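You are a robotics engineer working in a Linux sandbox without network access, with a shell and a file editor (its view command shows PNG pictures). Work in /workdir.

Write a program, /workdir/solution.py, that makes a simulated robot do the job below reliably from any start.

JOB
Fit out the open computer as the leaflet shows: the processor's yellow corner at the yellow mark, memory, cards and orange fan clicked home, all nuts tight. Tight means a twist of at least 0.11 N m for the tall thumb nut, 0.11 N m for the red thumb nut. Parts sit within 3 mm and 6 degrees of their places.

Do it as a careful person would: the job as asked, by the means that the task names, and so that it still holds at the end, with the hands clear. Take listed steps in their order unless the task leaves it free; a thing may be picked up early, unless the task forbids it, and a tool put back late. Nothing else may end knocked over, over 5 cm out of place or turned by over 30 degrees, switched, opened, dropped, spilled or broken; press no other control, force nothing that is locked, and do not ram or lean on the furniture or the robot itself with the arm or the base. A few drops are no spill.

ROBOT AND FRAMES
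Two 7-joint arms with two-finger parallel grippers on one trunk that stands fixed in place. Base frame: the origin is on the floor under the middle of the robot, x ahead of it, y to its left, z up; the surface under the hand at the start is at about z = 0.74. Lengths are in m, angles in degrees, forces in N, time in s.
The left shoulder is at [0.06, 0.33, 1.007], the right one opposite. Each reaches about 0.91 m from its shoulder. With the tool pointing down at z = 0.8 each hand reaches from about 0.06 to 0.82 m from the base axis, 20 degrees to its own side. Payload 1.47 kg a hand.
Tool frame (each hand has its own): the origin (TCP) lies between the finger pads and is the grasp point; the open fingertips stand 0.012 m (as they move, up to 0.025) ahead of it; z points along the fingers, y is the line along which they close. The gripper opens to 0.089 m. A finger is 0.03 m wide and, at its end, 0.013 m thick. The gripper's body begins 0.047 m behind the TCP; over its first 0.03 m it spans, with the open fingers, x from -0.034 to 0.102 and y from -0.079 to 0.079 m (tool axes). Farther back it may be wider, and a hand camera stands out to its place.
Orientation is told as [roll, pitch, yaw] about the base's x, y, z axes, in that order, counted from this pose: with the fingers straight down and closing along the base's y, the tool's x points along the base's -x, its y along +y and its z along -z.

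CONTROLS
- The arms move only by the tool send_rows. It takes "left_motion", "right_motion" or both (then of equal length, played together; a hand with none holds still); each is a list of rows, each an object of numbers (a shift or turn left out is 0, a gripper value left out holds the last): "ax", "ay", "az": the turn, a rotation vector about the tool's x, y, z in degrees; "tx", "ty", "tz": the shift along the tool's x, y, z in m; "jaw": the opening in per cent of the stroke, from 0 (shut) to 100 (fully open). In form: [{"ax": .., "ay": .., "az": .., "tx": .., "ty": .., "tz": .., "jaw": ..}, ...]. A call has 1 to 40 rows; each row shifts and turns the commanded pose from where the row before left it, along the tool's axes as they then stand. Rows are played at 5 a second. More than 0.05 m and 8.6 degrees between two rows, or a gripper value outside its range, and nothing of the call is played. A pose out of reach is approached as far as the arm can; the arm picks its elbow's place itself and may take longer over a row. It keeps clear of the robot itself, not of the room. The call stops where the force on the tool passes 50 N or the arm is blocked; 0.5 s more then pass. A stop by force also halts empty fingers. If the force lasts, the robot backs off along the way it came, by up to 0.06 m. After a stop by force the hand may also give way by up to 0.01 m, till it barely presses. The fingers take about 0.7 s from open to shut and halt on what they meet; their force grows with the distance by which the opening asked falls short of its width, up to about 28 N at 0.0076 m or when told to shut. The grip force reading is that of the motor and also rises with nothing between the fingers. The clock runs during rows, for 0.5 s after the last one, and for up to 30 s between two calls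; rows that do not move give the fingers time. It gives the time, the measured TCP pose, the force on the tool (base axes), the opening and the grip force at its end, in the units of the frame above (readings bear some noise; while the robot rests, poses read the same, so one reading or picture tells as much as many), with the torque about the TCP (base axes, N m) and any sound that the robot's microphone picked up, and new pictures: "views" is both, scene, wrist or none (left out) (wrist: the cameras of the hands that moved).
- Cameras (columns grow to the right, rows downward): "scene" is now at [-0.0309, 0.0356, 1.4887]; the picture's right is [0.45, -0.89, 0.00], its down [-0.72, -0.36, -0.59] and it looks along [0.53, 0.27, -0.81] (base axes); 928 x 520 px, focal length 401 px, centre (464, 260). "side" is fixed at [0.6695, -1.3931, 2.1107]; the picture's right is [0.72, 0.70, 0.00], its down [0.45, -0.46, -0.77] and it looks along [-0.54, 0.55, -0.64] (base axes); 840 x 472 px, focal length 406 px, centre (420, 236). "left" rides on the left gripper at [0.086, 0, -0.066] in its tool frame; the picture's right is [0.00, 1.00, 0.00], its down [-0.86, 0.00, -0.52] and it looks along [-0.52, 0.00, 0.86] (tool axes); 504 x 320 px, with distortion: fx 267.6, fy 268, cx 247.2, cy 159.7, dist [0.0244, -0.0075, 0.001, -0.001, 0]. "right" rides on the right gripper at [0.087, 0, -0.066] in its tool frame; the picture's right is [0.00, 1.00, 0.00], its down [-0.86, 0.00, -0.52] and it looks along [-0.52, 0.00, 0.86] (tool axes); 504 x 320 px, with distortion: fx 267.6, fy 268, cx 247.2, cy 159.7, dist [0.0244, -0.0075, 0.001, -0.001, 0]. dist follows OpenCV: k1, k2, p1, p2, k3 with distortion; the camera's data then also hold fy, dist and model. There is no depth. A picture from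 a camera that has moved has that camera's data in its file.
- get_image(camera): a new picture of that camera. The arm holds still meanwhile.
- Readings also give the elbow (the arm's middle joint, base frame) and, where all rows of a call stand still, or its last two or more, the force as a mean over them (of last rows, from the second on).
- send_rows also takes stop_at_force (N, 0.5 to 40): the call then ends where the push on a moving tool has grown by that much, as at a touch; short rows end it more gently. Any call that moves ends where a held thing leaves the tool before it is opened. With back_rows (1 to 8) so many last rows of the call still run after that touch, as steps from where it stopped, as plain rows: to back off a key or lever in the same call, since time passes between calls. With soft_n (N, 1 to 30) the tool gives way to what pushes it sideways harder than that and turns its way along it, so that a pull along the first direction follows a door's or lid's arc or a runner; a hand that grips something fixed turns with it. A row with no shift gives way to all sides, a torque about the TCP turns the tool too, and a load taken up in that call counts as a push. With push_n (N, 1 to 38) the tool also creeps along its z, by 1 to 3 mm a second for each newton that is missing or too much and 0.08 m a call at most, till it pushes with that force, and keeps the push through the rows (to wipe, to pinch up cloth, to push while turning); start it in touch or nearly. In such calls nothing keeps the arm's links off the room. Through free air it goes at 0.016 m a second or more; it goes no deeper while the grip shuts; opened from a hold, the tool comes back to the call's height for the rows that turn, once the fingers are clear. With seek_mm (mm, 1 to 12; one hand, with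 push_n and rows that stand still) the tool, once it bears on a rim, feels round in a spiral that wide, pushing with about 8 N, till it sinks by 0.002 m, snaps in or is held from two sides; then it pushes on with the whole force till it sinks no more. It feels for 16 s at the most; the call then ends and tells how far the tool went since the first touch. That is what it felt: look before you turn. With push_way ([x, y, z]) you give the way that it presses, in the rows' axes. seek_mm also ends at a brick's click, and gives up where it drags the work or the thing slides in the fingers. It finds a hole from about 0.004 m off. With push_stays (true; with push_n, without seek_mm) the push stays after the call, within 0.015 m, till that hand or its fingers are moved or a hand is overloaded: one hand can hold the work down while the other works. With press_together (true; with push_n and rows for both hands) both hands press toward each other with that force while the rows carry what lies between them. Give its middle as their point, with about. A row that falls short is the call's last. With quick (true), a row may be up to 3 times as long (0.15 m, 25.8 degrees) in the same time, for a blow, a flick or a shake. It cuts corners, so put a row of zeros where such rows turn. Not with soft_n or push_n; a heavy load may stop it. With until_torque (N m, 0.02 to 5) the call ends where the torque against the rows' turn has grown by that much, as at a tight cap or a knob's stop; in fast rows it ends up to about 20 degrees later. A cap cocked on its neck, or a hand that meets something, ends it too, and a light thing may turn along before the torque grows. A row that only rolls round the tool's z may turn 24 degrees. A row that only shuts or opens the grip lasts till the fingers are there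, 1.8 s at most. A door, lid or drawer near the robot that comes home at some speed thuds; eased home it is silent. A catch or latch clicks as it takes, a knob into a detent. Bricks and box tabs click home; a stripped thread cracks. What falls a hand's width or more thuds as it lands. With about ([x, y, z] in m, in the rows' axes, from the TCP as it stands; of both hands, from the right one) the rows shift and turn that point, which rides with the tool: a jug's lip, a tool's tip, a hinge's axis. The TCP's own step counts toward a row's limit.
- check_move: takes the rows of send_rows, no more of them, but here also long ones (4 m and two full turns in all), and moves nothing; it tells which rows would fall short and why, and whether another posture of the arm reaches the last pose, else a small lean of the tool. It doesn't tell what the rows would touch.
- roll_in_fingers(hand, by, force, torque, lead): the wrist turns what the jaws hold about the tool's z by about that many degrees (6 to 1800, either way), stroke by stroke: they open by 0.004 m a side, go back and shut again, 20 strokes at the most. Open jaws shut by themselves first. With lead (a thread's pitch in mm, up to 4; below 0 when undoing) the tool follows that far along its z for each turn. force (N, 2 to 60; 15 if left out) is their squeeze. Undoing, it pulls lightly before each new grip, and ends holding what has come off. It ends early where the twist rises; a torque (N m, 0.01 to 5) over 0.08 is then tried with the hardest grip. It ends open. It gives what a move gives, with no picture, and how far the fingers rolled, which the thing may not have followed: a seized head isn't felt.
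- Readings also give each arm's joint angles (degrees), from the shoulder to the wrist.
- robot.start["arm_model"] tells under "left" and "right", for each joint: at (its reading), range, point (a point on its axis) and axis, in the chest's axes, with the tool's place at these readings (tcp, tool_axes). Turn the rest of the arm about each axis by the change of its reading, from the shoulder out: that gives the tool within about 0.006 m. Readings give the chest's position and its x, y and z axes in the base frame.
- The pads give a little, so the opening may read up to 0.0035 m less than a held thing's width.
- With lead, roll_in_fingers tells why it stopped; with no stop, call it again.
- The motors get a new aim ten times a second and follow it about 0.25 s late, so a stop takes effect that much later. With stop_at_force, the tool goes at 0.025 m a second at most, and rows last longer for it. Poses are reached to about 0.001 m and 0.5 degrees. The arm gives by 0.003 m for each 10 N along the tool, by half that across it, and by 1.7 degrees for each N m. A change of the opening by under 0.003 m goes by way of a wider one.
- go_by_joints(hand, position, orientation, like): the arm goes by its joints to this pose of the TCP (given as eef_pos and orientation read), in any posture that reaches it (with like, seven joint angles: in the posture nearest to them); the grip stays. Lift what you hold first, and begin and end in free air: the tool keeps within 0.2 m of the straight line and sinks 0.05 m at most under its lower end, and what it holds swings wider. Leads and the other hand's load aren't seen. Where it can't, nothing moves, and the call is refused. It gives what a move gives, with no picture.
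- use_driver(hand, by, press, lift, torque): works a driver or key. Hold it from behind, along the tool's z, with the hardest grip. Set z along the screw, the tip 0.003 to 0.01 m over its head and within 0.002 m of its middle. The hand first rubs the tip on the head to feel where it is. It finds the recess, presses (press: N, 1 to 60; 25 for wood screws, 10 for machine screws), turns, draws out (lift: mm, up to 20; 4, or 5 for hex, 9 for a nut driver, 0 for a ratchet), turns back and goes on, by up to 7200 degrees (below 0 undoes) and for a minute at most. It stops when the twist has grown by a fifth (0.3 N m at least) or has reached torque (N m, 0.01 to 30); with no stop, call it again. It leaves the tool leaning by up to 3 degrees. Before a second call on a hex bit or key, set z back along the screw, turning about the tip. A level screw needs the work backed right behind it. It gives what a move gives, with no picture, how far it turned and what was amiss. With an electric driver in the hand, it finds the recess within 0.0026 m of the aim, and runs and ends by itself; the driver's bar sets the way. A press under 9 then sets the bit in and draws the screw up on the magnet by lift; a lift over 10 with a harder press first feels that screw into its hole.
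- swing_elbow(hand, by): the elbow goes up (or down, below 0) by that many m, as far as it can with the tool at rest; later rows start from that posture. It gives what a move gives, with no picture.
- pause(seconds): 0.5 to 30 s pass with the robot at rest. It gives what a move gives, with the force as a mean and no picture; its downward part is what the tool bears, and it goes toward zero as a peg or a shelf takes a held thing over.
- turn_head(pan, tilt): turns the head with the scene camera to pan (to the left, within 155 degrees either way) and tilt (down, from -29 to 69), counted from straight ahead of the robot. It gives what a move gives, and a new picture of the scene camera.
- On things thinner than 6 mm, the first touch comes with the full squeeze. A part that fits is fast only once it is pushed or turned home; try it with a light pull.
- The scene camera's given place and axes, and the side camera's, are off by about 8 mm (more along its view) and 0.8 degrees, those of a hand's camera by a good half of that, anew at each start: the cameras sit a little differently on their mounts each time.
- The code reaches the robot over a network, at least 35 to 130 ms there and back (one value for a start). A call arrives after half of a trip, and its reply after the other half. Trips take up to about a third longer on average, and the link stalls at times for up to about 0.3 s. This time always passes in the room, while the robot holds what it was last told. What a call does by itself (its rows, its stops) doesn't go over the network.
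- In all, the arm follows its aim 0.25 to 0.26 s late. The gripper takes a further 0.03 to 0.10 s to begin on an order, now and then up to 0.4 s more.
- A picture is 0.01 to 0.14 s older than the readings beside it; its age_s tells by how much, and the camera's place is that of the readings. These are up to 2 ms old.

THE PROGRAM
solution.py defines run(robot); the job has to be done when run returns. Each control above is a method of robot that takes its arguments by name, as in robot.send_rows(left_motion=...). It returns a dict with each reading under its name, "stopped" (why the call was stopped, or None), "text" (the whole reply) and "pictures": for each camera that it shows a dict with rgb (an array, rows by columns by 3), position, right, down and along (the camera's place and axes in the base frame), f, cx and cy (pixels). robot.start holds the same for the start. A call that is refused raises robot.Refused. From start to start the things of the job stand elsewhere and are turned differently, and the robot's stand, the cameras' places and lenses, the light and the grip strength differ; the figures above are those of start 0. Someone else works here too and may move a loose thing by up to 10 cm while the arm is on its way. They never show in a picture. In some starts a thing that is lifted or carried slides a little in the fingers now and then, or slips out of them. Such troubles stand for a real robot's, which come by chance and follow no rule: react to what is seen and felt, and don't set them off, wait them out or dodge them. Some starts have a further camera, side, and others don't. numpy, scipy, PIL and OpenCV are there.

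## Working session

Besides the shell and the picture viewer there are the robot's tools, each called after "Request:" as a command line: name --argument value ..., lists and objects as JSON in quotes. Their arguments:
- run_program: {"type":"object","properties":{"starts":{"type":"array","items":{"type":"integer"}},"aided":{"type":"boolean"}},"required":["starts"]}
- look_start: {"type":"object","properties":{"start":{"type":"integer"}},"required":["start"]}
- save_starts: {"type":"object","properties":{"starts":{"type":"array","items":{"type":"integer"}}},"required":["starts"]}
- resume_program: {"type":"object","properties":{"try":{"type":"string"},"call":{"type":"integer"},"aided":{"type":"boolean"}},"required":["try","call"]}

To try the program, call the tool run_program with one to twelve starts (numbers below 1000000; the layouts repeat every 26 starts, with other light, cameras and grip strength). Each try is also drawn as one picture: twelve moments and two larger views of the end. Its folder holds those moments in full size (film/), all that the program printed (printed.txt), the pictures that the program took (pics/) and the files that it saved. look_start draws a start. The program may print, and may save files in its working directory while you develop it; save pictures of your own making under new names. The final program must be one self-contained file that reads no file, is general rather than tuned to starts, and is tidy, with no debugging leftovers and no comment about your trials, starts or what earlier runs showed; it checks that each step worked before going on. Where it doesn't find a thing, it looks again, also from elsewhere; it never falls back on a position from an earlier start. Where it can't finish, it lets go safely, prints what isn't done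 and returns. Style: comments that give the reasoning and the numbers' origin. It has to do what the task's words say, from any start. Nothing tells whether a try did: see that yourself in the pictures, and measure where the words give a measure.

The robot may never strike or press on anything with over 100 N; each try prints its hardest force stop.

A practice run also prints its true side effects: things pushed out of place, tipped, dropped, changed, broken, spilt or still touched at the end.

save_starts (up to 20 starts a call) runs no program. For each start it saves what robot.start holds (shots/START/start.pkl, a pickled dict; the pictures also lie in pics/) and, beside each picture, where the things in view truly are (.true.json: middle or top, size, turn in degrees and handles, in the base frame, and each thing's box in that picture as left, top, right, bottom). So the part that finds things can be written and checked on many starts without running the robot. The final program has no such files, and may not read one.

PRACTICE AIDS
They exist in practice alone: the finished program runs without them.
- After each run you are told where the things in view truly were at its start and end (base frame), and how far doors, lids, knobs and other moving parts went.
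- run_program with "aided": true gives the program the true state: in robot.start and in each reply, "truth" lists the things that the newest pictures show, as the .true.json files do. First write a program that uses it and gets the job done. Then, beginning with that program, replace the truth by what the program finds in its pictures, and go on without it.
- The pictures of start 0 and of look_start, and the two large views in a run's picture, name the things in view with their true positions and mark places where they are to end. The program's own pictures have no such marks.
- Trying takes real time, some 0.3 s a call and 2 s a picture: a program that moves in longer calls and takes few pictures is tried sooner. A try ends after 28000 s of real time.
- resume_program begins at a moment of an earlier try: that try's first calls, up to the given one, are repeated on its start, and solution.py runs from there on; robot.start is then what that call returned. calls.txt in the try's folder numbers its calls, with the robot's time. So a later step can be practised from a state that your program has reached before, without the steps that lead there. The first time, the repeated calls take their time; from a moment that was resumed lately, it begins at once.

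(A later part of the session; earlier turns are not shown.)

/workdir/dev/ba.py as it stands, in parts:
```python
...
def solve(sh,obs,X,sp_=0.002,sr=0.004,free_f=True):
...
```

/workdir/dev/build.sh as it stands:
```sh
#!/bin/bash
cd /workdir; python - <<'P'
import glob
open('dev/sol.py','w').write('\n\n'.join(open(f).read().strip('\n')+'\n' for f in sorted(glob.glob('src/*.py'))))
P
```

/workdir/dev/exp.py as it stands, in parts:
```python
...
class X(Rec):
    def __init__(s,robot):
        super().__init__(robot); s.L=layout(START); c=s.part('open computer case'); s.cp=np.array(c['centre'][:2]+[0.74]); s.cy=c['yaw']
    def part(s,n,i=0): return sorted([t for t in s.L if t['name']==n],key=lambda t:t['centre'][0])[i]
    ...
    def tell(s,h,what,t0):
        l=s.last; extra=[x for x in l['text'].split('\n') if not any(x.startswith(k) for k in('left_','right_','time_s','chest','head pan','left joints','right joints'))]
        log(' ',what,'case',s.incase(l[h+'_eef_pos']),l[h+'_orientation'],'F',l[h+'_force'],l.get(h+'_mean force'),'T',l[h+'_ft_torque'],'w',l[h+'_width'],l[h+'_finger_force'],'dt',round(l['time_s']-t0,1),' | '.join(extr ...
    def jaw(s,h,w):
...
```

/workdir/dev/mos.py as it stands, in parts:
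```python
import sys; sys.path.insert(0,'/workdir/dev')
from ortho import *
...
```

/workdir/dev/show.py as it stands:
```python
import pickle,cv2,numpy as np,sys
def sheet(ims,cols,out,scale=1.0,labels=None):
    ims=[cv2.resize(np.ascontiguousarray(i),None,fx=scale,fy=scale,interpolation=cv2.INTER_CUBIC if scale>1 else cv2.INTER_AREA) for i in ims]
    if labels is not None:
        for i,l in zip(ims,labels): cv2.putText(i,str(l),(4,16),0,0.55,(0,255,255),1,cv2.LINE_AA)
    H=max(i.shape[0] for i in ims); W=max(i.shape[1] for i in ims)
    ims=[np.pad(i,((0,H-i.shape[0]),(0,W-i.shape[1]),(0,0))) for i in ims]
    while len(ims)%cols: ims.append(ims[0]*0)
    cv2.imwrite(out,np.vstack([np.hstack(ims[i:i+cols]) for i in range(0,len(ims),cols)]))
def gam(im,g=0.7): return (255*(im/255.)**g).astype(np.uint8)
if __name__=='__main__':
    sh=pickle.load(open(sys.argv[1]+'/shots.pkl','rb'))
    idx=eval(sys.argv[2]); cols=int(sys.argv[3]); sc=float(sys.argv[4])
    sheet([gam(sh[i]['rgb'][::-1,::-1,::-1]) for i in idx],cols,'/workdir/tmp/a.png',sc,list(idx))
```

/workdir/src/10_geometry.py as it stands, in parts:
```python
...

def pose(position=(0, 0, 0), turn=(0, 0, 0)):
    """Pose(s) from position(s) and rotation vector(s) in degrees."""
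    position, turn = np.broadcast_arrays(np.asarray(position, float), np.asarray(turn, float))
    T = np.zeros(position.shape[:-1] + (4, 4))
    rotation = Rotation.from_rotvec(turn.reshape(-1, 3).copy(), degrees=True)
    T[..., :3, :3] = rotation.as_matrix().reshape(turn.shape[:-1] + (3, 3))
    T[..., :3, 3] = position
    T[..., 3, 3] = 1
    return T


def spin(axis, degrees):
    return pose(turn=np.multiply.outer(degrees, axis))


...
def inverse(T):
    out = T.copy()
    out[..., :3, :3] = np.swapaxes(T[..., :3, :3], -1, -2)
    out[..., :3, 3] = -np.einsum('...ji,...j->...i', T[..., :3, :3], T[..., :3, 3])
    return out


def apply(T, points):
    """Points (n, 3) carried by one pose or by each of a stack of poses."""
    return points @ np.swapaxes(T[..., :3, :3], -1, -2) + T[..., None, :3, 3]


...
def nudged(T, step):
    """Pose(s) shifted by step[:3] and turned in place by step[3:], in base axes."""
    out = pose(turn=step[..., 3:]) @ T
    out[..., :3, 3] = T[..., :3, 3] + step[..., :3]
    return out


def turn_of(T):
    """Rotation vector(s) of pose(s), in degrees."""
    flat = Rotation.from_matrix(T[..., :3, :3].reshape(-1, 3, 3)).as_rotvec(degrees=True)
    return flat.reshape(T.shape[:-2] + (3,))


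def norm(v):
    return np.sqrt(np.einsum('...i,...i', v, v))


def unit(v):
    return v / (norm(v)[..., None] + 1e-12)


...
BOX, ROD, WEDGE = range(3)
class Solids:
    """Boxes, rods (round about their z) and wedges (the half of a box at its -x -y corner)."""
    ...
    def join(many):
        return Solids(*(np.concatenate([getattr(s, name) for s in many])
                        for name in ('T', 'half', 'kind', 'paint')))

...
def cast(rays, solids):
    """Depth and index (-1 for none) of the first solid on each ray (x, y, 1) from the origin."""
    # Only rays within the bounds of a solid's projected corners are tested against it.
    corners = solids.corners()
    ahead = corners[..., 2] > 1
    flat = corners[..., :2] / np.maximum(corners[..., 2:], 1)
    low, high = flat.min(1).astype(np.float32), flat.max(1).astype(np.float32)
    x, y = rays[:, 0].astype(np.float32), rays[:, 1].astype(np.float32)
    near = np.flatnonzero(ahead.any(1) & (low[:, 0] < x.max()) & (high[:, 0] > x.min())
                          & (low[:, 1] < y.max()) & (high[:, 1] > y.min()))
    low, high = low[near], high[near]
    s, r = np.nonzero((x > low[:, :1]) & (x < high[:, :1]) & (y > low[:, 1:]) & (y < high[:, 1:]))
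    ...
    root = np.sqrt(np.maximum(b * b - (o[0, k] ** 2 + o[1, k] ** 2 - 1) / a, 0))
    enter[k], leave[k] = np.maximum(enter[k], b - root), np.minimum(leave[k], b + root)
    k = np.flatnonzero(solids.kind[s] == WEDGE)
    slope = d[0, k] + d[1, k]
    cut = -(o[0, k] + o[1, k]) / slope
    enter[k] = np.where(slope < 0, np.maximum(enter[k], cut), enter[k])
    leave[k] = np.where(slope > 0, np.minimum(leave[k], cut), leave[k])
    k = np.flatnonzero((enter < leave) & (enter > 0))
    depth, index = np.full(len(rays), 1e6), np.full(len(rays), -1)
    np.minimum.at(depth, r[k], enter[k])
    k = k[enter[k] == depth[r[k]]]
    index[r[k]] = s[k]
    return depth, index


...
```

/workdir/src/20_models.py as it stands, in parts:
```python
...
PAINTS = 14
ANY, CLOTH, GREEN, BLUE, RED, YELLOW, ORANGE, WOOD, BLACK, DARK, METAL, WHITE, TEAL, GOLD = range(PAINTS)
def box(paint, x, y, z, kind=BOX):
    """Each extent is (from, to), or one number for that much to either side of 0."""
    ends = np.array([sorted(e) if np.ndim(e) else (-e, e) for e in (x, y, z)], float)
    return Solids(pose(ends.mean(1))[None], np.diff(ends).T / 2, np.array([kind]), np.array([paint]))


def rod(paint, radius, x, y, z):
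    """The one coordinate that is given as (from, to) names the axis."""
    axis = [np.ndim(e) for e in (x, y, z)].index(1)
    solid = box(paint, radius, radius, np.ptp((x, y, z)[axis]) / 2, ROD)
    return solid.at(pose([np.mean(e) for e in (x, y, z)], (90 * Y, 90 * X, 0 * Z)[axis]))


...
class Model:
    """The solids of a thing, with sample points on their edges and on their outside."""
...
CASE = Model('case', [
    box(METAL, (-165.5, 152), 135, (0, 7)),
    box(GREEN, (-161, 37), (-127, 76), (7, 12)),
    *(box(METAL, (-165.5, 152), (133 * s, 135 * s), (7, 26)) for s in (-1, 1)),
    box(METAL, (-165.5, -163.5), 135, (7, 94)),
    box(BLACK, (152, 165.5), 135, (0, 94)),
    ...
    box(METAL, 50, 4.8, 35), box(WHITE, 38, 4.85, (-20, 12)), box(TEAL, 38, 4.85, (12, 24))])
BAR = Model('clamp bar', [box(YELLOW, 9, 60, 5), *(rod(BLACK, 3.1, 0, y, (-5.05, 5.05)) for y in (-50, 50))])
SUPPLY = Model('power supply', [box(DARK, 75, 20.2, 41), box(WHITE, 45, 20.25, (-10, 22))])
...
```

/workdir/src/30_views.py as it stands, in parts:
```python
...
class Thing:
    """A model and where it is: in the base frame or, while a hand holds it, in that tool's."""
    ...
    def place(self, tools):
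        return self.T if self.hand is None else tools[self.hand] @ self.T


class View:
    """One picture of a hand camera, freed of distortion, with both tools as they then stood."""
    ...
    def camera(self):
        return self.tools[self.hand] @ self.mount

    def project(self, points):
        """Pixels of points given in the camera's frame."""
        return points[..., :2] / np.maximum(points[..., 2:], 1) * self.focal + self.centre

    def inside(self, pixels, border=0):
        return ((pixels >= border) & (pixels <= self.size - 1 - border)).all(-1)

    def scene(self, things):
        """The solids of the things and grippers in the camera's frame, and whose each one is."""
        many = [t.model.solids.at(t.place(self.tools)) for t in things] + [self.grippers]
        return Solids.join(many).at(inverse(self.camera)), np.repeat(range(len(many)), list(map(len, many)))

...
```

```bash
cd /workdir && cat >> src/20_models.py <<'E'


def fingertip(width):
    """How far the fingertips stand ahead of the TCP; they swing on 55 mm links."""
    return np.sqrt(55 ** 2 - (width / 2 - 9.035) ** 2) - 30.039


def fingers(width):
    y, tip = width / 2, fingertip(width)
    one = Solids.join([box(ANY, 16, (y, y + 6), (tip - 41, tip)), box(ANY, 9, (y, y + 12.5), (tip - 41, tip - 5)),
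                       box(ANY, 15, (y, y + 17), (tip - 52, tip - 38)),
                       box(ANY, 15, (y, y + 30), (tip - 70, tip - 52))])
    return Solids.join([one, one.at(spin(Z, 180))])


PALM = Solids.join([box(ANY, (-27, 36), 51, (-155, -47)), box(ANY, 8, 85, (-90, -44)),
                    box(ANY, (-57, -27), 17, (-120, -84)), rod(ANY, 42, 0, 0, (-270, -155))])
CAMERA = Solids.join([box(ANY, (73, 111), 21, (-100, -67)), box(ANY, (36, 90), 17, (-128, -95))])
E
cat > src/25_colours.py <<'E'
# -------------------------------------------------------------------- colours
PALETTE = []


def features(rgb):
    """Log red over green, log blue over green and log brightness; the 10 tames the grain of the dark."""
    c = np.log(rgb + 10.0)
    return np.stack([c[..., 0] - c[..., 1], c[..., 2] - c[..., 1], np.log(rgb.mean(-1) + 10.0)], -1)


def likelihoods():
    """For each of 64 ** 3 colours and each paint: log of how much likelier it is there than anywhere."""
    levels = np.arange(64, dtype=np.float32) * 4 + 1.5
    f = features(np.stack(np.meshgrid(levels, levels, levels, indexing='ij'), -1).reshape(-1, 3))
    density = np.full((PAINTS, len(f)), 1e-4, np.float32)
    for paint, share, mean, spread in PALETTE:
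        density[paint] += share / np.prod(spread) * (1 + norm((f - mean) / spread) ** 2 / 8) ** -5.5
    return np.log(0.98 * density / density.mean(0) + 0.02).T.astype(np.float16, order='C')


LIKE = likelihoods()


def colour_codes(rgb):
    c = np.clip(rgb, 0, 255).astype(np.int32) >> 2
    return c[..., 0] << 12 | c[..., 1] << 6 | c[..., 2]
E
cat > src/35_fit.py <<'E'
def outline(view, thing, solids, owner):
    """The thing's edges that show in the view between two paints: points, normals and the paints."""
    model, T = thing.model, inverse(view.camera) @ thing.place(view.tools)
    points, ways = [apply(T, model.edge_point)], [model.edge_way @ T[:3, :3].T]
    rods = model.solids[model.solids.kind == ROD].at(T)
    axis, middle, radius = rods.T[:, :3, 2], rods.T[:, :3, 3], rods.half[:, :1]
    side = np.cross(axis, middle)
    sine = np.minimum(radius / (norm(side)[:, None] + 1e-9), 1)
    for sign, share in itertools.product((-1, 1), (-0.8, -0.4, 0, 0.4, 0.8)):  # where sight grazes a rod
        out = sign * np.sqrt(1 - sine ** 2) * unit(side) + sine * np.cross(axis, unit(side))
        points.append(middle + radius * out + share * rods.half[:, 2:] * axis)
        ways.append(axis)
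    points, ways = np.vstack(points), np.vstack(ways)
    pixels = view.project(points)
    along = view.project(points + 0.1 * ways) - pixels
    keep = np.flatnonzero((points[:, 2] > 20) & view.inside(pixels, 6)
                          & (norm(along) * points[:, 2] > 0.025 * view.focal[0]))
    keep = keep[view.cast(pixels[keep], solids)[0] > points[keep, 2] - 0.7]
    points, pixels, normals = points[keep], pixels[keep], unit(along[keep])[:, ::-1] * (1, -1)
    probes = pixels + np.array([-0.3, -1.8, 0.3, 1.8])[:, None, None] * normals
    hit = view.cast(probes.reshape(-1, 2), solids)[1].reshape(4, -1)
    paints = np.append(solids.paint, ANY)[hit]
    keep = ((paints[0] == paints[1]) & (paints[2] == paints[3]) & (paints[0] != paints[2])
            & (np.append(owner, -1)[hit] != owner[-1]).all(0))
    return apply(inverse(T), points[keep]), normals[keep], paints[::2, keep]


def find_edges(view, pixels, normals, paints, reach):
    """How far along each normal, up to `reach` pixels, the picture has that edge, and how clearly."""
    steps = np.arange(-reach - 3, reach + 4)
    line = pixels[:, None] + steps[:, None] * normals[:, None]
    aside = normals[:, None, ::-1] * (1, -1)
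    colour = sum(cv2.remap(view.rgb, (line + k * aside).astype(np.float32), None, cv2.INTER_LINEAR,
                           borderMode=cv2.BORDER_REPLICATE) * (view.gain / 3) for k in (-1, 0, 1))
    slope = norm(colour[:, 2:] - colour[:, :-2])[:, 1:-1]
    codes = colour_codes(colour)
    lean = np.clip(LIKE[codes, paints[0][:, None]].astype(float) - LIKE[codes, paints[1][:, None]], -3, 3)
    change = (lean[:, :-6] + lean[:, 1:-5] - lean[:, 5:-1] - lean[:, 6:]) / 2
    before, peak, after = slope[:, :-2], slope[:, 1:-1], slope[:, 2:]
    clear = ((peak >= before) & (peak > after)) * peak ** 2 / (peak ** 2 + 15 ** 2) / (1 + np.exp(1.5 - change))
    pick = np.arange(len(pixels)), (clear / (1 + (steps[3:-3] / reach) ** 2)).argmax(1)
    fraction = (after - before)[pick] / (2 * (2 * peak - before - after)[pick] + 1e-6)
    return steps[3:-3][pick[1]] + np.clip(fraction, -0.5, 0.5), clear[pick]


LOOSE = np.array([10, 10, 10, 10, 10, 10.0])
LEVEL = np.array([10, 10, 0.5, 0.1, 0.1, 10.0])
READING = 0.55  # scatter of a position reading, measured


def fit(things, views, others, spreads=None, reaches=(6, 4, 3, 2), shaky=False, calibrate=False):
    """Move the things until their edges lie on those in the views (Gauss-Newton).

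    `spreads` tell how far each thing may be from where it now is (mm and degrees).  With
    `shaky` each view may shift by the noise of its reading, and with `calibrate` the
    camera's mount is fitted too.  Returns each thing's share of edges that were met.
    """
    count, first = len(things), [t.T for t in things]
    known = things + [t for t in others if t not in things and t.T is not None]
    spread = np.concatenate([*(spreads or [LOOSE] * count), [5, 5, 5, 1, 1, 1] if calibrate else [1e-4] * 6,
                             [READING if shaky else 1e-4] * 3 * len(views)])
    moved = np.zeros(len(spread))
    for reach in reaches:
        seen = []
        for v, view in enumerate(views):
            solids, owner = view.scene(known)
            seen += [(k, v, *outline(view, t, solids, owner)) for k, t in enumerate(things)]
        for _ in range(2):
            met, H, g = np.zeros((2, count)), np.diag(spread ** -2.0), -moved / spread ** 2
            for k, v, points, normals, paints in seen:
                if not len(points):
                    continue
                view, thing = views[v], things[k]
                T = thing.place(view.tools)
                p = apply(inverse(view.camera) @ T, points)
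                miss, clear = find_edges(view, view.project(p), normals, paints, reach)
                weight = clear / (1 + (3 * miss / reach) ** 2) ** 2
                met[:, k] += np.sum((np.abs(miss) < 1) & (clear > 0.2)), len(points)
                pull = normals * view.focal / p[:, 2:]  # pixels along the normal for each mm
                pull = np.column_stack([pull, -np.sum(pull * p[:, :2], 1) / p[:, 2]])
                world = pull @ view.camera[:3, :3].T
                own = world @ (T @ inverse(thing.T))[:3, :3]
                tool = -pull @ view.mount[:3, :3].T
                J = np.hstack([own, np.radians(np.cross(points @ thing.T[:3, :3].T, own)),
                               tool, np.radians(np.cross(p @ view.mount[:3, :3].T, tool)),
                               -world * (thing.hand != view.hand)])
                at = np.r_[6 * k:6 * k + 6, 6 * count:6 * count + 6, 6 * count + 6 + 3 * v + np.arange(3)]
                H[np.ix_(at, at)] += J.T @ (J * weight[:, None])
                g[at] += J.T @ (weight * miss)
            moved += (step := np.linalg.solve(H, g))
            for k, thing in enumerate(things):
                thing.T = nudged(first[k], moved[6 * k:6 * k + 6])
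            if calibrate:
                views[0].mount[:] = nudged(views[0].mount, step[6 * count:6 * count + 6])
            for view, shift in zip(views, step[6 * count + 6:].reshape(-1, 3)):
                view.tools[view.hand][:3, 3] += shift
    return met[0] / (met[1] + 5)
E
python - <<'P'
import re
s=open('/workdir/src/10_geometry.py').read()
s=s.replace('''    # Only rays within the bounds of a solid's projected corners are tested against it.
''','''    depth, index = np.full(len(rays), 1e6), np.full(len(rays), -1)
    if not len(rays):
        return depth, index
    # Only rays within the bounds of a solid's projected corners are tested against it.
''').replace('''    depth, index = np.full(len(rays), 1e6), np.full(len(rays), -1)
    np.minimum.at''','''    np.minimum.at''')
open('/workdir/src/10_geometry.py','w').write(s)
P
cat > dev/off.py <<'E'
"""offline helpers: load recorded shots as Views"""
import sys,pickle,time; sys.path.insert(0,'/workdir/dev')
import os; os.system('/workdir/dev/build.sh')
from sol import *
import sol
from show import sheet,gam
np.set_printoptions(precision=2,suppress=True,linewidth=160)
def tool_of(p,o):
    T=pose(np.array(p)*1e3); T[:3,:3]=Rotation.from_euler('xyz',o,degrees=True).as_matrix()@np.diag([-1.,1,-1]); return T
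def cam_of(p):
    M=np.array([p['right'],p['down'],p['along']]).T; U,S,V=np.linalg.svd(M); T=pose(np.array(p['position'])*1e3); T[:3,:3]=U@V; return T
def load(run):
    sh=pickle.load(open(f'/workdir/runs/{run}/shots.pkl','rb')); views=[]; mounts={}
    for p in sh:
        l=p.get('last'); h=p['hand']
        if l: tools={k:tool_of(l[k+'_eef_pos'],l[k+'_orientation']) for k in('left','right')}; w={k:l[k+'_width']*1e3 for k in tools}
        else: tools={h:tool_of(p['tcp'],p['ori'])}; w={h:p['width']*1e3}
        if h not in mounts: mounts[h]=inverse(tools[h])@cam_of(p)
        g=[]
        for k in tools:
            g+=[fingers(w[k]).at(tools[k]),PALM.at(tools[k])]+([CAMERA.at(tools[k])] if k!=h else [])
        g=Solids.join(g); g.half=g.half+1
        v=View(p,h,tools,g,mounts[h]); v.tag=p['tag']; v.truth=p['truth'] or []; v.raw=p; views.append(v)
    return views,mounts
MODELS={m.name:m for m in vars(sol).values() if isinstance(m,Model)}
def truth_list(views):
    out=[]
    for v in views:
        for t in v.truth:
            if not any(o['name']==t['name'] and np.linalg.norm(np.subtract(o['centre'],t['centre']))<0.006 for o in out): out.append(t)
    return out
def from_truth(t):
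    n=t['name']; c=np.array(t['centre'])*1e3
    if n=='open computer case': return Thing(CASE,pose((c[0],c[1],740),Z*t['yaw']))
    if n not in MODELS: return None
    return Thing(MODELS[n],pose(c,Z*(t['yaw']+(90 if n=='clamp bar' else 0))))
def overlay(view,things,show=None,scale=2,crop=None,edges=True):
    im=cv2.resize(gam(view.rgb[...,::-1]),None,fx=scale,fy=scale,interpolation=cv2.INTER_CUBIC)
    things=[t for t in things if t.T is not None]
    solids,owner=view.scene(things)
    if edges:
        W,H=view.size*scale
        x0,y0,x1,y1=(0,0,W,H) if crop is None else np.array(crop)*scale
        g=np.stack(np.meshgrid(np.arange(x0,x1),np.arange(y0,y1)),-1); px=((g+0.5)/scale-0.5).reshape(-1,2)
        idx=np.concatenate([view.cast(px[i:i+20000],solids)[1] for i in range(0,len(px),20000)]).reshape(g.shape[:2])
        e=np.zeros(idx.shape,bool); e[:-1]|=idx[1:]!=idx[:-1]; e[:,:-1]|=idx[:,1:]!=idx[:,:-1]
        e&=(g.sum(-1)//2)%2==0
        im=im[y0:y1,x0:x1].copy(); im[e]=(255,0,255)
    elif crop is not None:
        x0,y0,x1,y1=np.array(crop)*scale; im=im[y0:y1,x0:x1]
    return np.ascontiguousarray(im[::-1,::-1])
def crop_of(view,thing,pad=12):
    px=view.project(apply(inverse(view.camera)@thing.place(view.tools),thing.model.corners))
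    lo=np.clip(px.min(0)-pad,0,view.size-2).astype(int); hi=np.clip(px.max(0)+pad,lo+2,view.size).astype(int)
    return (*lo,*hi)
E
cat > tmp/t.py <<'E'
import sys; sys.path.insert(0,'/workdir/dev')
from off import *
for st in (0,1,2,4,5,7,10,12,15,17,18,21):
    views,mounts=load(f'016_start{st}')
    T=[t for t in map(from_truth,truth_list(views)) if t]
    case=[t for t in T if t.model is CASE][0]; T0=case.T.copy(); m0=mounts['left'].copy()
    cv=[v for v in views if v.hand=='left' and v.tag in('high','case')]
    t0=time.time()
    q=fit([case],cv,T,[LEVEL],reaches=(12,8,6,4,3,2,2),shaky=True,calibrate=True)
    print(st,q,round(time.time()-t0,1),case.T[:3,3]-T0[:3,3],turn_of(case.T@inverse(T0)),mounts['left'][:3,3],turn_of(mounts['left']@inverse(pose()@np.array([[0,-.8563,-.5165,0],[1,0,0,0],[0,-.5165,.8563,0],[0,0,0,1]]))))
    if st==0: sheet([overlay(views[i],[case],scale=3) for i in (4,)],1,'tmp/a.png')
E
python tmp/t.py
```

```text
0 [0.] 3.1 [ 0.    0.39 -0.1 ] [-0.03  0.05  0.63] [ 85.1    1.38 -64.45] [ 0.21  0.72 -0.69]
1 [0.] 3.0 [ 0.38 -0.3  -0.06] [ 0.09 -0.01  0.71] [ 85.99   0.65 -61.3 ] [ 0.4  -0.14 -1.17]
2 [0.] 3.9 [ 0.51 -0.4   0.11] [0.06 0.05 0.54] [ 90.88   0.49 -72.31] [-0.26 -0.23 -0.08]
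4 [0.] 3.9 [ 0.34 -0.43 -0.02] [0.05 0.02 0.1 ] [ 87.14  -1.93 -58.33] [-0.37  0.09 -0.18]
5 [0.] 3.7 [-0.43  0.11 -0.16] [0.05 0.01 0.08] [ 86.31   1.01 -62.17] [-0.2  -0.37 -0.35]
7 [0.] 2.8 [ 0.63  0.29 -0.01] [0.05 0.02 0.57] [ 87.94   1.96 -70.57] [-0.05  0.02  0.13]
10 [0.] 2.2 [-0.01 -0.45 -0.17] [ 0.08  0.02 -0.35] [ 85.53   3.46 -69.31] [-0.39  0.31  0.19]
12 [0.] 3.3 [ 0.16 -0.61 -0.01] [0.06 0.03 1.  ] [ 83.81  -3.71 -68.28] [-0.27 -0.03 -0.97]
15 [0.] 2.3 [ 0.67 -0.14  0.03] [0.04 0.02 0.05] [ 89.18   1.75 -69.79] [-0.43 -0.75  0.16]
17 [0.] 2.2 [ 1.11 -0.3   0.07] [ 0.09  0.04 -0.42] [ 88.72  -1.22 -69.43] [-0.06  0.09  0.26]
18 [0.] 2.1 [ 0.11 -0.18 -0.05] [ 0.04  0.01 -0.64] [ 89.23  -0.44 -62.75] [-0.41 -1.15  0.27]
21 [0.] 2.6 [ 0.49 -0.11 -0.13] [ 0.02 -0.    0.59] [ 87.69  -0.39 -67.19] [ 0.44 -0.25  0.08]
```

View /workdir/tmp/a.png

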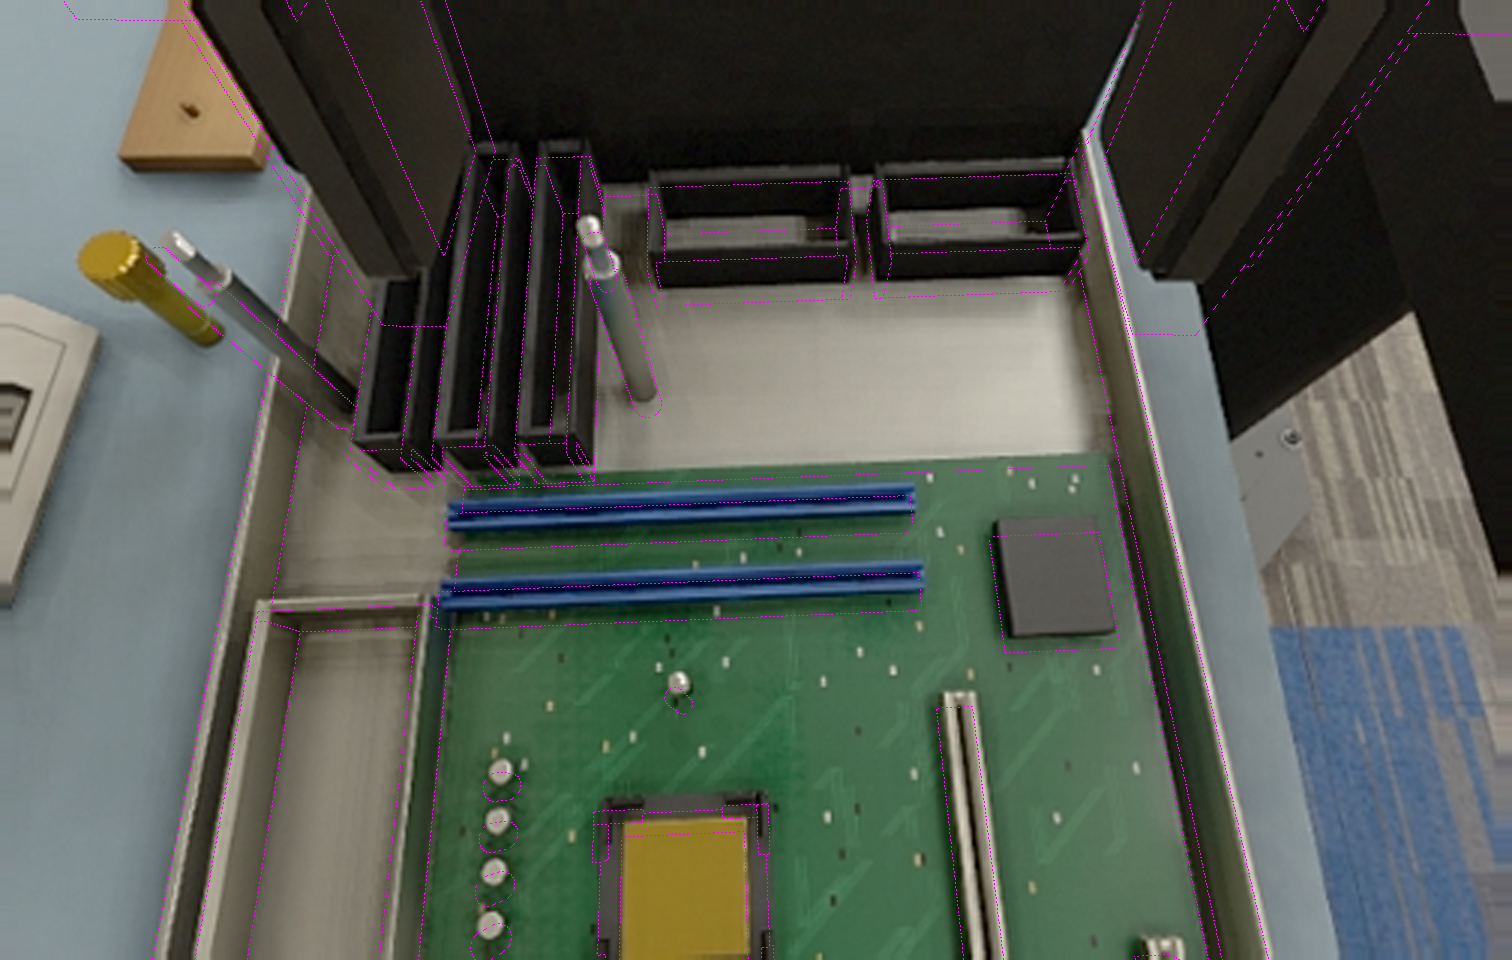

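```bash
cd /workdir && cat > tmp/t.py <<'E'
import sys; sys.path.insert(0,'/workdir/dev')
from off import *
for st in (0,1,2,4,5,7,10,12,15,17,18,21):
    views,mounts=load(f'016_start{st}')
    L=truth_list(views)
    print(st,len(L),[(t['name'],t['centre'],t['size'],t['yaw'],t['tilt']) for t in L if t['name'] not in MODELS or t['name'] in('rack','peg board','leaflet','table')][:5])
E
python tmp/t.py | cut -c1-600
```

```text
0 17 [('open computer case', [0.466, 0.351, 0.787], [0.331, 0.27, 0.094], -88.0, 0)]
1 16 [('open computer case', [0.526, 0.3, 0.787], [0.331, 0.27, 0.094], -92.0, 0)]
2 17 [('open computer case', [0.57, 0.279, 0.787], [0.331, 0.27, 0.094], -90.0, 0)]
4 18 [('open computer case', [0.464, 0.252, 0.787], [0.331, 0.27, 0.094], -95.0, 0)]
5 16 [('open computer case', [0.425, 0.289, 0.787], [0.331, 0.27, 0.094], -90.0, 0)]
7 17 [('open computer case', [0.516, 0.259, 0.787], [0.331, 0.27, 0.094], -86.0, 0)]
10 18 [('open computer case', [0.434, 0.297, 0.787], [0.331, 0.27, 0.094], -90.0, 0)]
12 19 [('open computer case', [0.516, 0.297, 0.787], [0.331, 0.27, 0.094], -96.0, 0)]
15 19 [('open computer case', [0.461, 0.251, 0.787], [0.331, 0.27, 0.094], -87.0, 0)]
17 17 [('open computer case', [0.57, 0.284, 0.787], [0.331, 0.27, 0.094], -91.0, 0)]
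18 19 [('open computer case', [0.445, 0.284, 0.787], [0.331, 0.27, 0.094], 90.0, 0)]
21 19 [('open computer case', [0.463, 0.237, 0.787], [0.331, 0.27, 0.094], -91.0, 0)]
```

```bash
cd /workdir && cat > tmp/t.py <<'E'
import sys; sys.path.insert(0,'/workdir/dev')
from off import *
from collections import defaultdict
D=defaultdict(list)
g=np.stack(np.meshgrid(np.arange(0,504,3),np.arange(0,320,3)),-1)
for st in (0,1,2,4,5,7,10,12,15,17,18,21):
    views,mounts=load(f'016_start{st}')
    T=[from_truth(t) for t in truth_list(views) if t['tilt']==0]
    tab=Thing(Model('t',[box(CLOTH,(420,780),(-80,780),(715,740))],10),np.eye(4))
    meds=[]
    for v in views:
        s,o=v.scene(T+[tab]); d,i=v.cast(g.reshape(-1,2),s); lab=np.append(s.paint,0)[i].reshape(g.shape[:2]).astype(np.uint8)
        own=np.append(o,-1)[i].reshape(lab.shape)
        ok=cv2.erode(lab,np.ones((5,5)))==cv2.dilate(lab,np.ones((5,5)))
        c=v.rgb[::3,::3].astype(float); f=features(c)
        m=ok&(lab==CLOTH)&(f[...,0]<-0.05)&(f[...,0]>-0.45)&(f[...,1]>-0.02)&(f[...,1]<0.3)
        if m.sum()<150: continue
        med=np.median(c[m],0); meds.append([*features(med),v.hand=='left'])
        f=features(c*np.array([100,122,138])/med)
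        for p in range(1,PAINTS): D[p].append(f[ok&(lab==p)])
    meds=np.array(meds)
    for h in (1,0):
        m=meds[meds[:,3]==h,:3]
        if len(m): print(st,h,len(m),m.mean(0),m.std(0)*10)
for p in D:
    f=np.vstack(D[p])
    if len(f): print(p,len(f),np.median(f,0),(np.percentile(f,84,0)-np.percentile(f,16,0))/2)
E
python tmp/t.py
```

```text
0 1 18 [-0.12  0.02  4.73] [0.06 0.1  0.94]
0 0 3 [-0.11  0.02  4.62] [0.1  0.04 0.08]
1 1 19 [-0.07  0.02  4.7 ] [0.05 0.07 0.64]
1 0 3 [-0.08  0.02  4.76] [0.09 0.   1.84]
2 1 19 [-0.09  0.    4.77] [0.08 0.07 0.95]
2 0 3 [-0.16  0.05  4.85] [0.03 0.03 0.58]
4 1 18 [-0.08  0.    4.69] [0.05 0.07 0.61]
4 0 5 [-0.11  0.02  4.81] [0.03 0.05 0.71]
5 1 18 [-0.13  0.07  4.62] [0.06 0.15 1.46]
5 0 5 [-0.11  0.07  4.72] [0.05 0.02 0.94]
7 1 19 [-0.1   0.02  4.7 ] [0.05 0.07 0.8 ]
7 0 3 [-0.09  0.03  4.61] [0.06 0.03 1.14]
10 1 18 [-0.1   0.01  4.37] [0.06 0.09 0.77]
10 0 4 [-0.11  0.04  4.65] [0.05 0.04 0.95]
12 1 18 [-0.13  0.07  4.93] [0.04 0.09 0.87]
12 0 3 [-0.07  0.03  4.48] [0.04 0.06 0.25]
15 1 18 [-0.08  0.01  4.7 ] [0.05 0.06 0.82]
15 0 5 [-0.08  0.05  4.74] [0.04 0.06 0.74]
17 1 19 [-0.1   0.02  4.63] [0.06 0.08 1.08]
17 0 3 [-0.1   0.03  4.75] [0.06 0.01 0.43]
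18 1 18 [-0.1   0.02  4.53] [0.05 0.06 0.89]
18 0 4 [-0.1   0.03  4.81] [0.03 0.02 0.7 ]
21 1 19 [-0.12  0.07  4.4 ] [0.05 0.08 0.71]
21 0 6 [-0.09  0.05  4.45] [0.03 0.06 0.82]
1 758218 [-0.17  0.11  4.82] [0.2  0.25 0.3 ]
2 153077 [-0.68 -0.41  4.22] [0.2  0.12 0.22]
3 985 [-0.54  0.53  3.74] [0.42 0.56 0.75]
4 2485 [ 1.2  -0.19  4.21] [0.2  0.09 0.44]
5 1087 [ 0.12 -0.89  5.08] [0.02 0.47 0.17]
6 4586 [ 0.8  -0.51  4.77] [0.25 0.25 0.49]
8 177351 [ 0.03 -0.05  3.13] [0.06 0.07 0.63]
9 37983 [-0.04  0.03  4.6 ] [0.02 0.03 0.43]
10 334044 [-0.01 -0.08  4.62] [0.04 0.08 0.42]
11 1196 [ 0.01 -0.06  4.62] [0.05 0.05 0.41]
12 8 [-1.29 -0.    4.15] [0.11 0.01 0.11]
13 4224 [ 0.18 -1.29  4.6 ] [0.02 0.14 0.1 ]
```

```bash
cd /workdir && python - <<'P'
s=open('src/25_colours.py').read()
s=s.replace("PALETTE = []\n","""PALETTE = [
    (ANY, 1, (0.05, -0.1, 4.5), (0.25, 0.25, 0.8)),
    (CLOTH, 1, (-0.18, 0.11, 4.8), (0.04, 0.04, 0.25)),
    (GREEN, 1, (-0.68, -0.41, 4.2), (0.2, 0.12, 0.3)),
    (BLUE, 1, (-0.6, 0.55, 4.0), (0.25, 0.2, 0.5)),
    (RED, 1, (1.2, -0.15, 4.2), (0.25, 0.1, 0.4)),
    (YELLOW, 1, (0.12, -1, 5.0), (0.06, 0.35, 0.3)),
    (ORANGE, 1, (0.8, -0.5, 4.7), (0.2, 0.25, 0.5)),
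    (WOOD, 1, (0.35, -0.55, 4.4), (0.12, 0.2, 0.5)),
    (BLACK, 1, (0.02, -0.04, 3.3), (0.06, 0.07, 0.5)),
    (DARK, 1, (-0.03, 0.02, 4.3), (0.04, 0.04, 0.4)),
    (METAL, 1, (0, -0.08, 4.7), (0.05, 0.08, 0.4)),
    (WHITE, 1, (0.01, -0.06, 4.9), (0.05, 0.05, 0.4)),
    (TEAL, 1, (-1.2, 0, 4.2), (0.3, 0.08, 0.3)),
    (GOLD, 1, (0.18, -1.2, 4.6), (0.06, 0.3, 0.35))]
CLOTH_COLOUR = np.array([100, 122, 138.0])  # pictures are balanced so that the table has this colour
""")
open('src/25_colours.py','w').write(s)
P
cat >> src/30_views.py <<'E'

    def grid(self, step):
        """Every step-th pixel: its place and its colour as the camera gave it."""
        pixels = np.stack(np.meshgrid(*(np.arange(0, n, step) for n in self.size)), -1)
        return pixels.reshape(-1, 2), self.rgb[::step, ::step].reshape(-1, 3).astype(float)


def balance(views):
    """Gains that give the table its standard colour: it is the commonest blue-grey ahead of the robot."""
    found = []
    for view in views:
        pixels, colours = view.grid(4)
        rays = np.column_stack([(pixels - view.centre) / view.focal, np.ones(len(pixels))]) @ view.camera[:3, :3].T
        spots = view.camera[:3, 3] + rays * (TABLE - view.camera[2, 3]) / np.minimum(rays[:, 2:], -1e-3)
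        f = features(colours)
        found.append(colours[(np.abs(spots[:, :2] - (600, 330)) < (200, 430)).all(1)
                             & (np.abs(f - (-0.18, 0.08, 4.7)) < (0.15, 0.14, 0.9)).all(1)])
    found = np.vstack(found)
    tint = features(found)[:, :2]
    return CLOTH_COLOUR / np.median(found[norm(tint - np.median(tint, 0)) < 0.04], 0)
E
cat >> dev/off.py <<'E'
def prep(st,run='016'):
    views,mounts=load(f'{run}_start{st}')
    for h in mounts:
        vs=[v for v in views if v.hand==h]; g=balance(vs[:3])
        for v in vs: v.gain=g.copy()
    return views,mounts
STS=(0,1,2,4,5,7,10,12,15,17,18,21)
E
cat > tmp/t.py <<'E'
import sys; sys.path.insert(0,'/workdir/dev')
from off import *
for st in STS:
    views,mounts=prep(st)
    T=[t for t in map(from_truth,truth_list(views)) if t]
    case=[t for t in T if t.model is CASE][0]; T0=case.T.copy(); m0=mounts['left'].copy()
    cv=[v for v in views if v.hand=='left' and v.tag in('high','case')]
    t0=time.time()
    q=fit([case],cv,T,[LEVEL],reaches=(14,10,6,4,3,2),shaky=True,calibrate=True)
    print(st,views[0].gain,q,round(time.time()-t0,1),case.T[:3,3]-T0[:3,3],turn_of(case.T@inverse(T0)),mounts['left'][:3,3],turn_of(mounts['left']@inverse(pose()@np.array([[0,-.8563,-.5165,0],[1,0,0,0],[0,-.5165,.8563,0],[0,0,0,1]]))))
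    if st==0: sheet([overlay(views[i],[case],scale=3) for i in (4,)],1,'tmp/a.png')
E
python tmp/t.py
```

```text
0 [1.01 1.08 1.18] [0.61] 2.6 [ 0.48 -0.63  0.25] [ 0.1   0.16 -0.14] [ 86.23   2.34 -63.58] [-0.12  0.92  0.18]
1 [1.11 1.26 1.39] [0.53] 2.2 [ 0.42 -0.72 -0.09] [0.2  0.15 0.24] [ 85.63   0.24 -59.49] [ 0.14 -0.22 -0.66]
2 [0.99 1.1  1.23] [0.61] 2.2 [ 0.47 -0.6   0.12] [0.1  0.19 0.19] [ 90.93   0.25 -72.37] [-0.43 -0.24  0.25]
4 [1.04 1.16 1.3 ] [0.6] 2.3 [-0.02 -0.64 -0.13] [0.07 0.18 0.19] [ 88.71  -1.22 -57.37] [-0.25 -0.12 -0.19]
5 [1.18 1.24 1.29] [0.52] 2.0 [-0.38  0.33 -0.17] [0.2  0.17 0.01] [ 85.69   1.4  -60.76] [-0.25 -0.28 -0.27]
7 [1.04 1.13 1.24] [0.6] 2.3 [ 0.57  0.24 -0.04] [0.13 0.16 0.42] [ 87.77   1.26 -70.77] [-0.24  0.06  0.26]
10 [1.59 1.72 1.92] [0.59] 2.8 [-0.04 -0.46 -0.21] [ 0.18  0.09 -0.39] [ 85.31   3.16 -69.33] [-0.45  0.36  0.2 ]
12 [0.78 0.83 0.86] [0.61] 3.2 [ 0.25 -0.6  -0.01] [0.05 0.18 1.  ] [ 83.36  -3.28 -68.5 ] [-0.22  0.05 -0.9 ]
15 [1.01 1.13 1.25] [0.6] 2.6 [ 0.93 -0.21  0.04] [0.08 0.15 0.13] [ 88.91   1.84 -69.81] [-0.45 -0.73  0.15]
17 [1.08 1.18 1.31] [0.61] 2.2 [ 1.17 -0.21  0.13] [ 0.19  0.17 -0.19] [ 88.55  -1.34 -69.71] [-0.01  0.15  0.06]
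18 [1.22 1.33 1.47] [0.53] 2.6 [-0.16  0.29  0.26] [ 0.   -0.13 -0.89] [ 80.23  -1.6  -65.99] [-0.6   0.03  0.56]
21 [1.49 1.61 1.66] [0.58] 3.4 [ 0.66 -0.65 -0.19] [0.14 0.11 0.47] [ 86.43  -1.46 -65.58] [ 0.25 -0.21  0.5 ]
```

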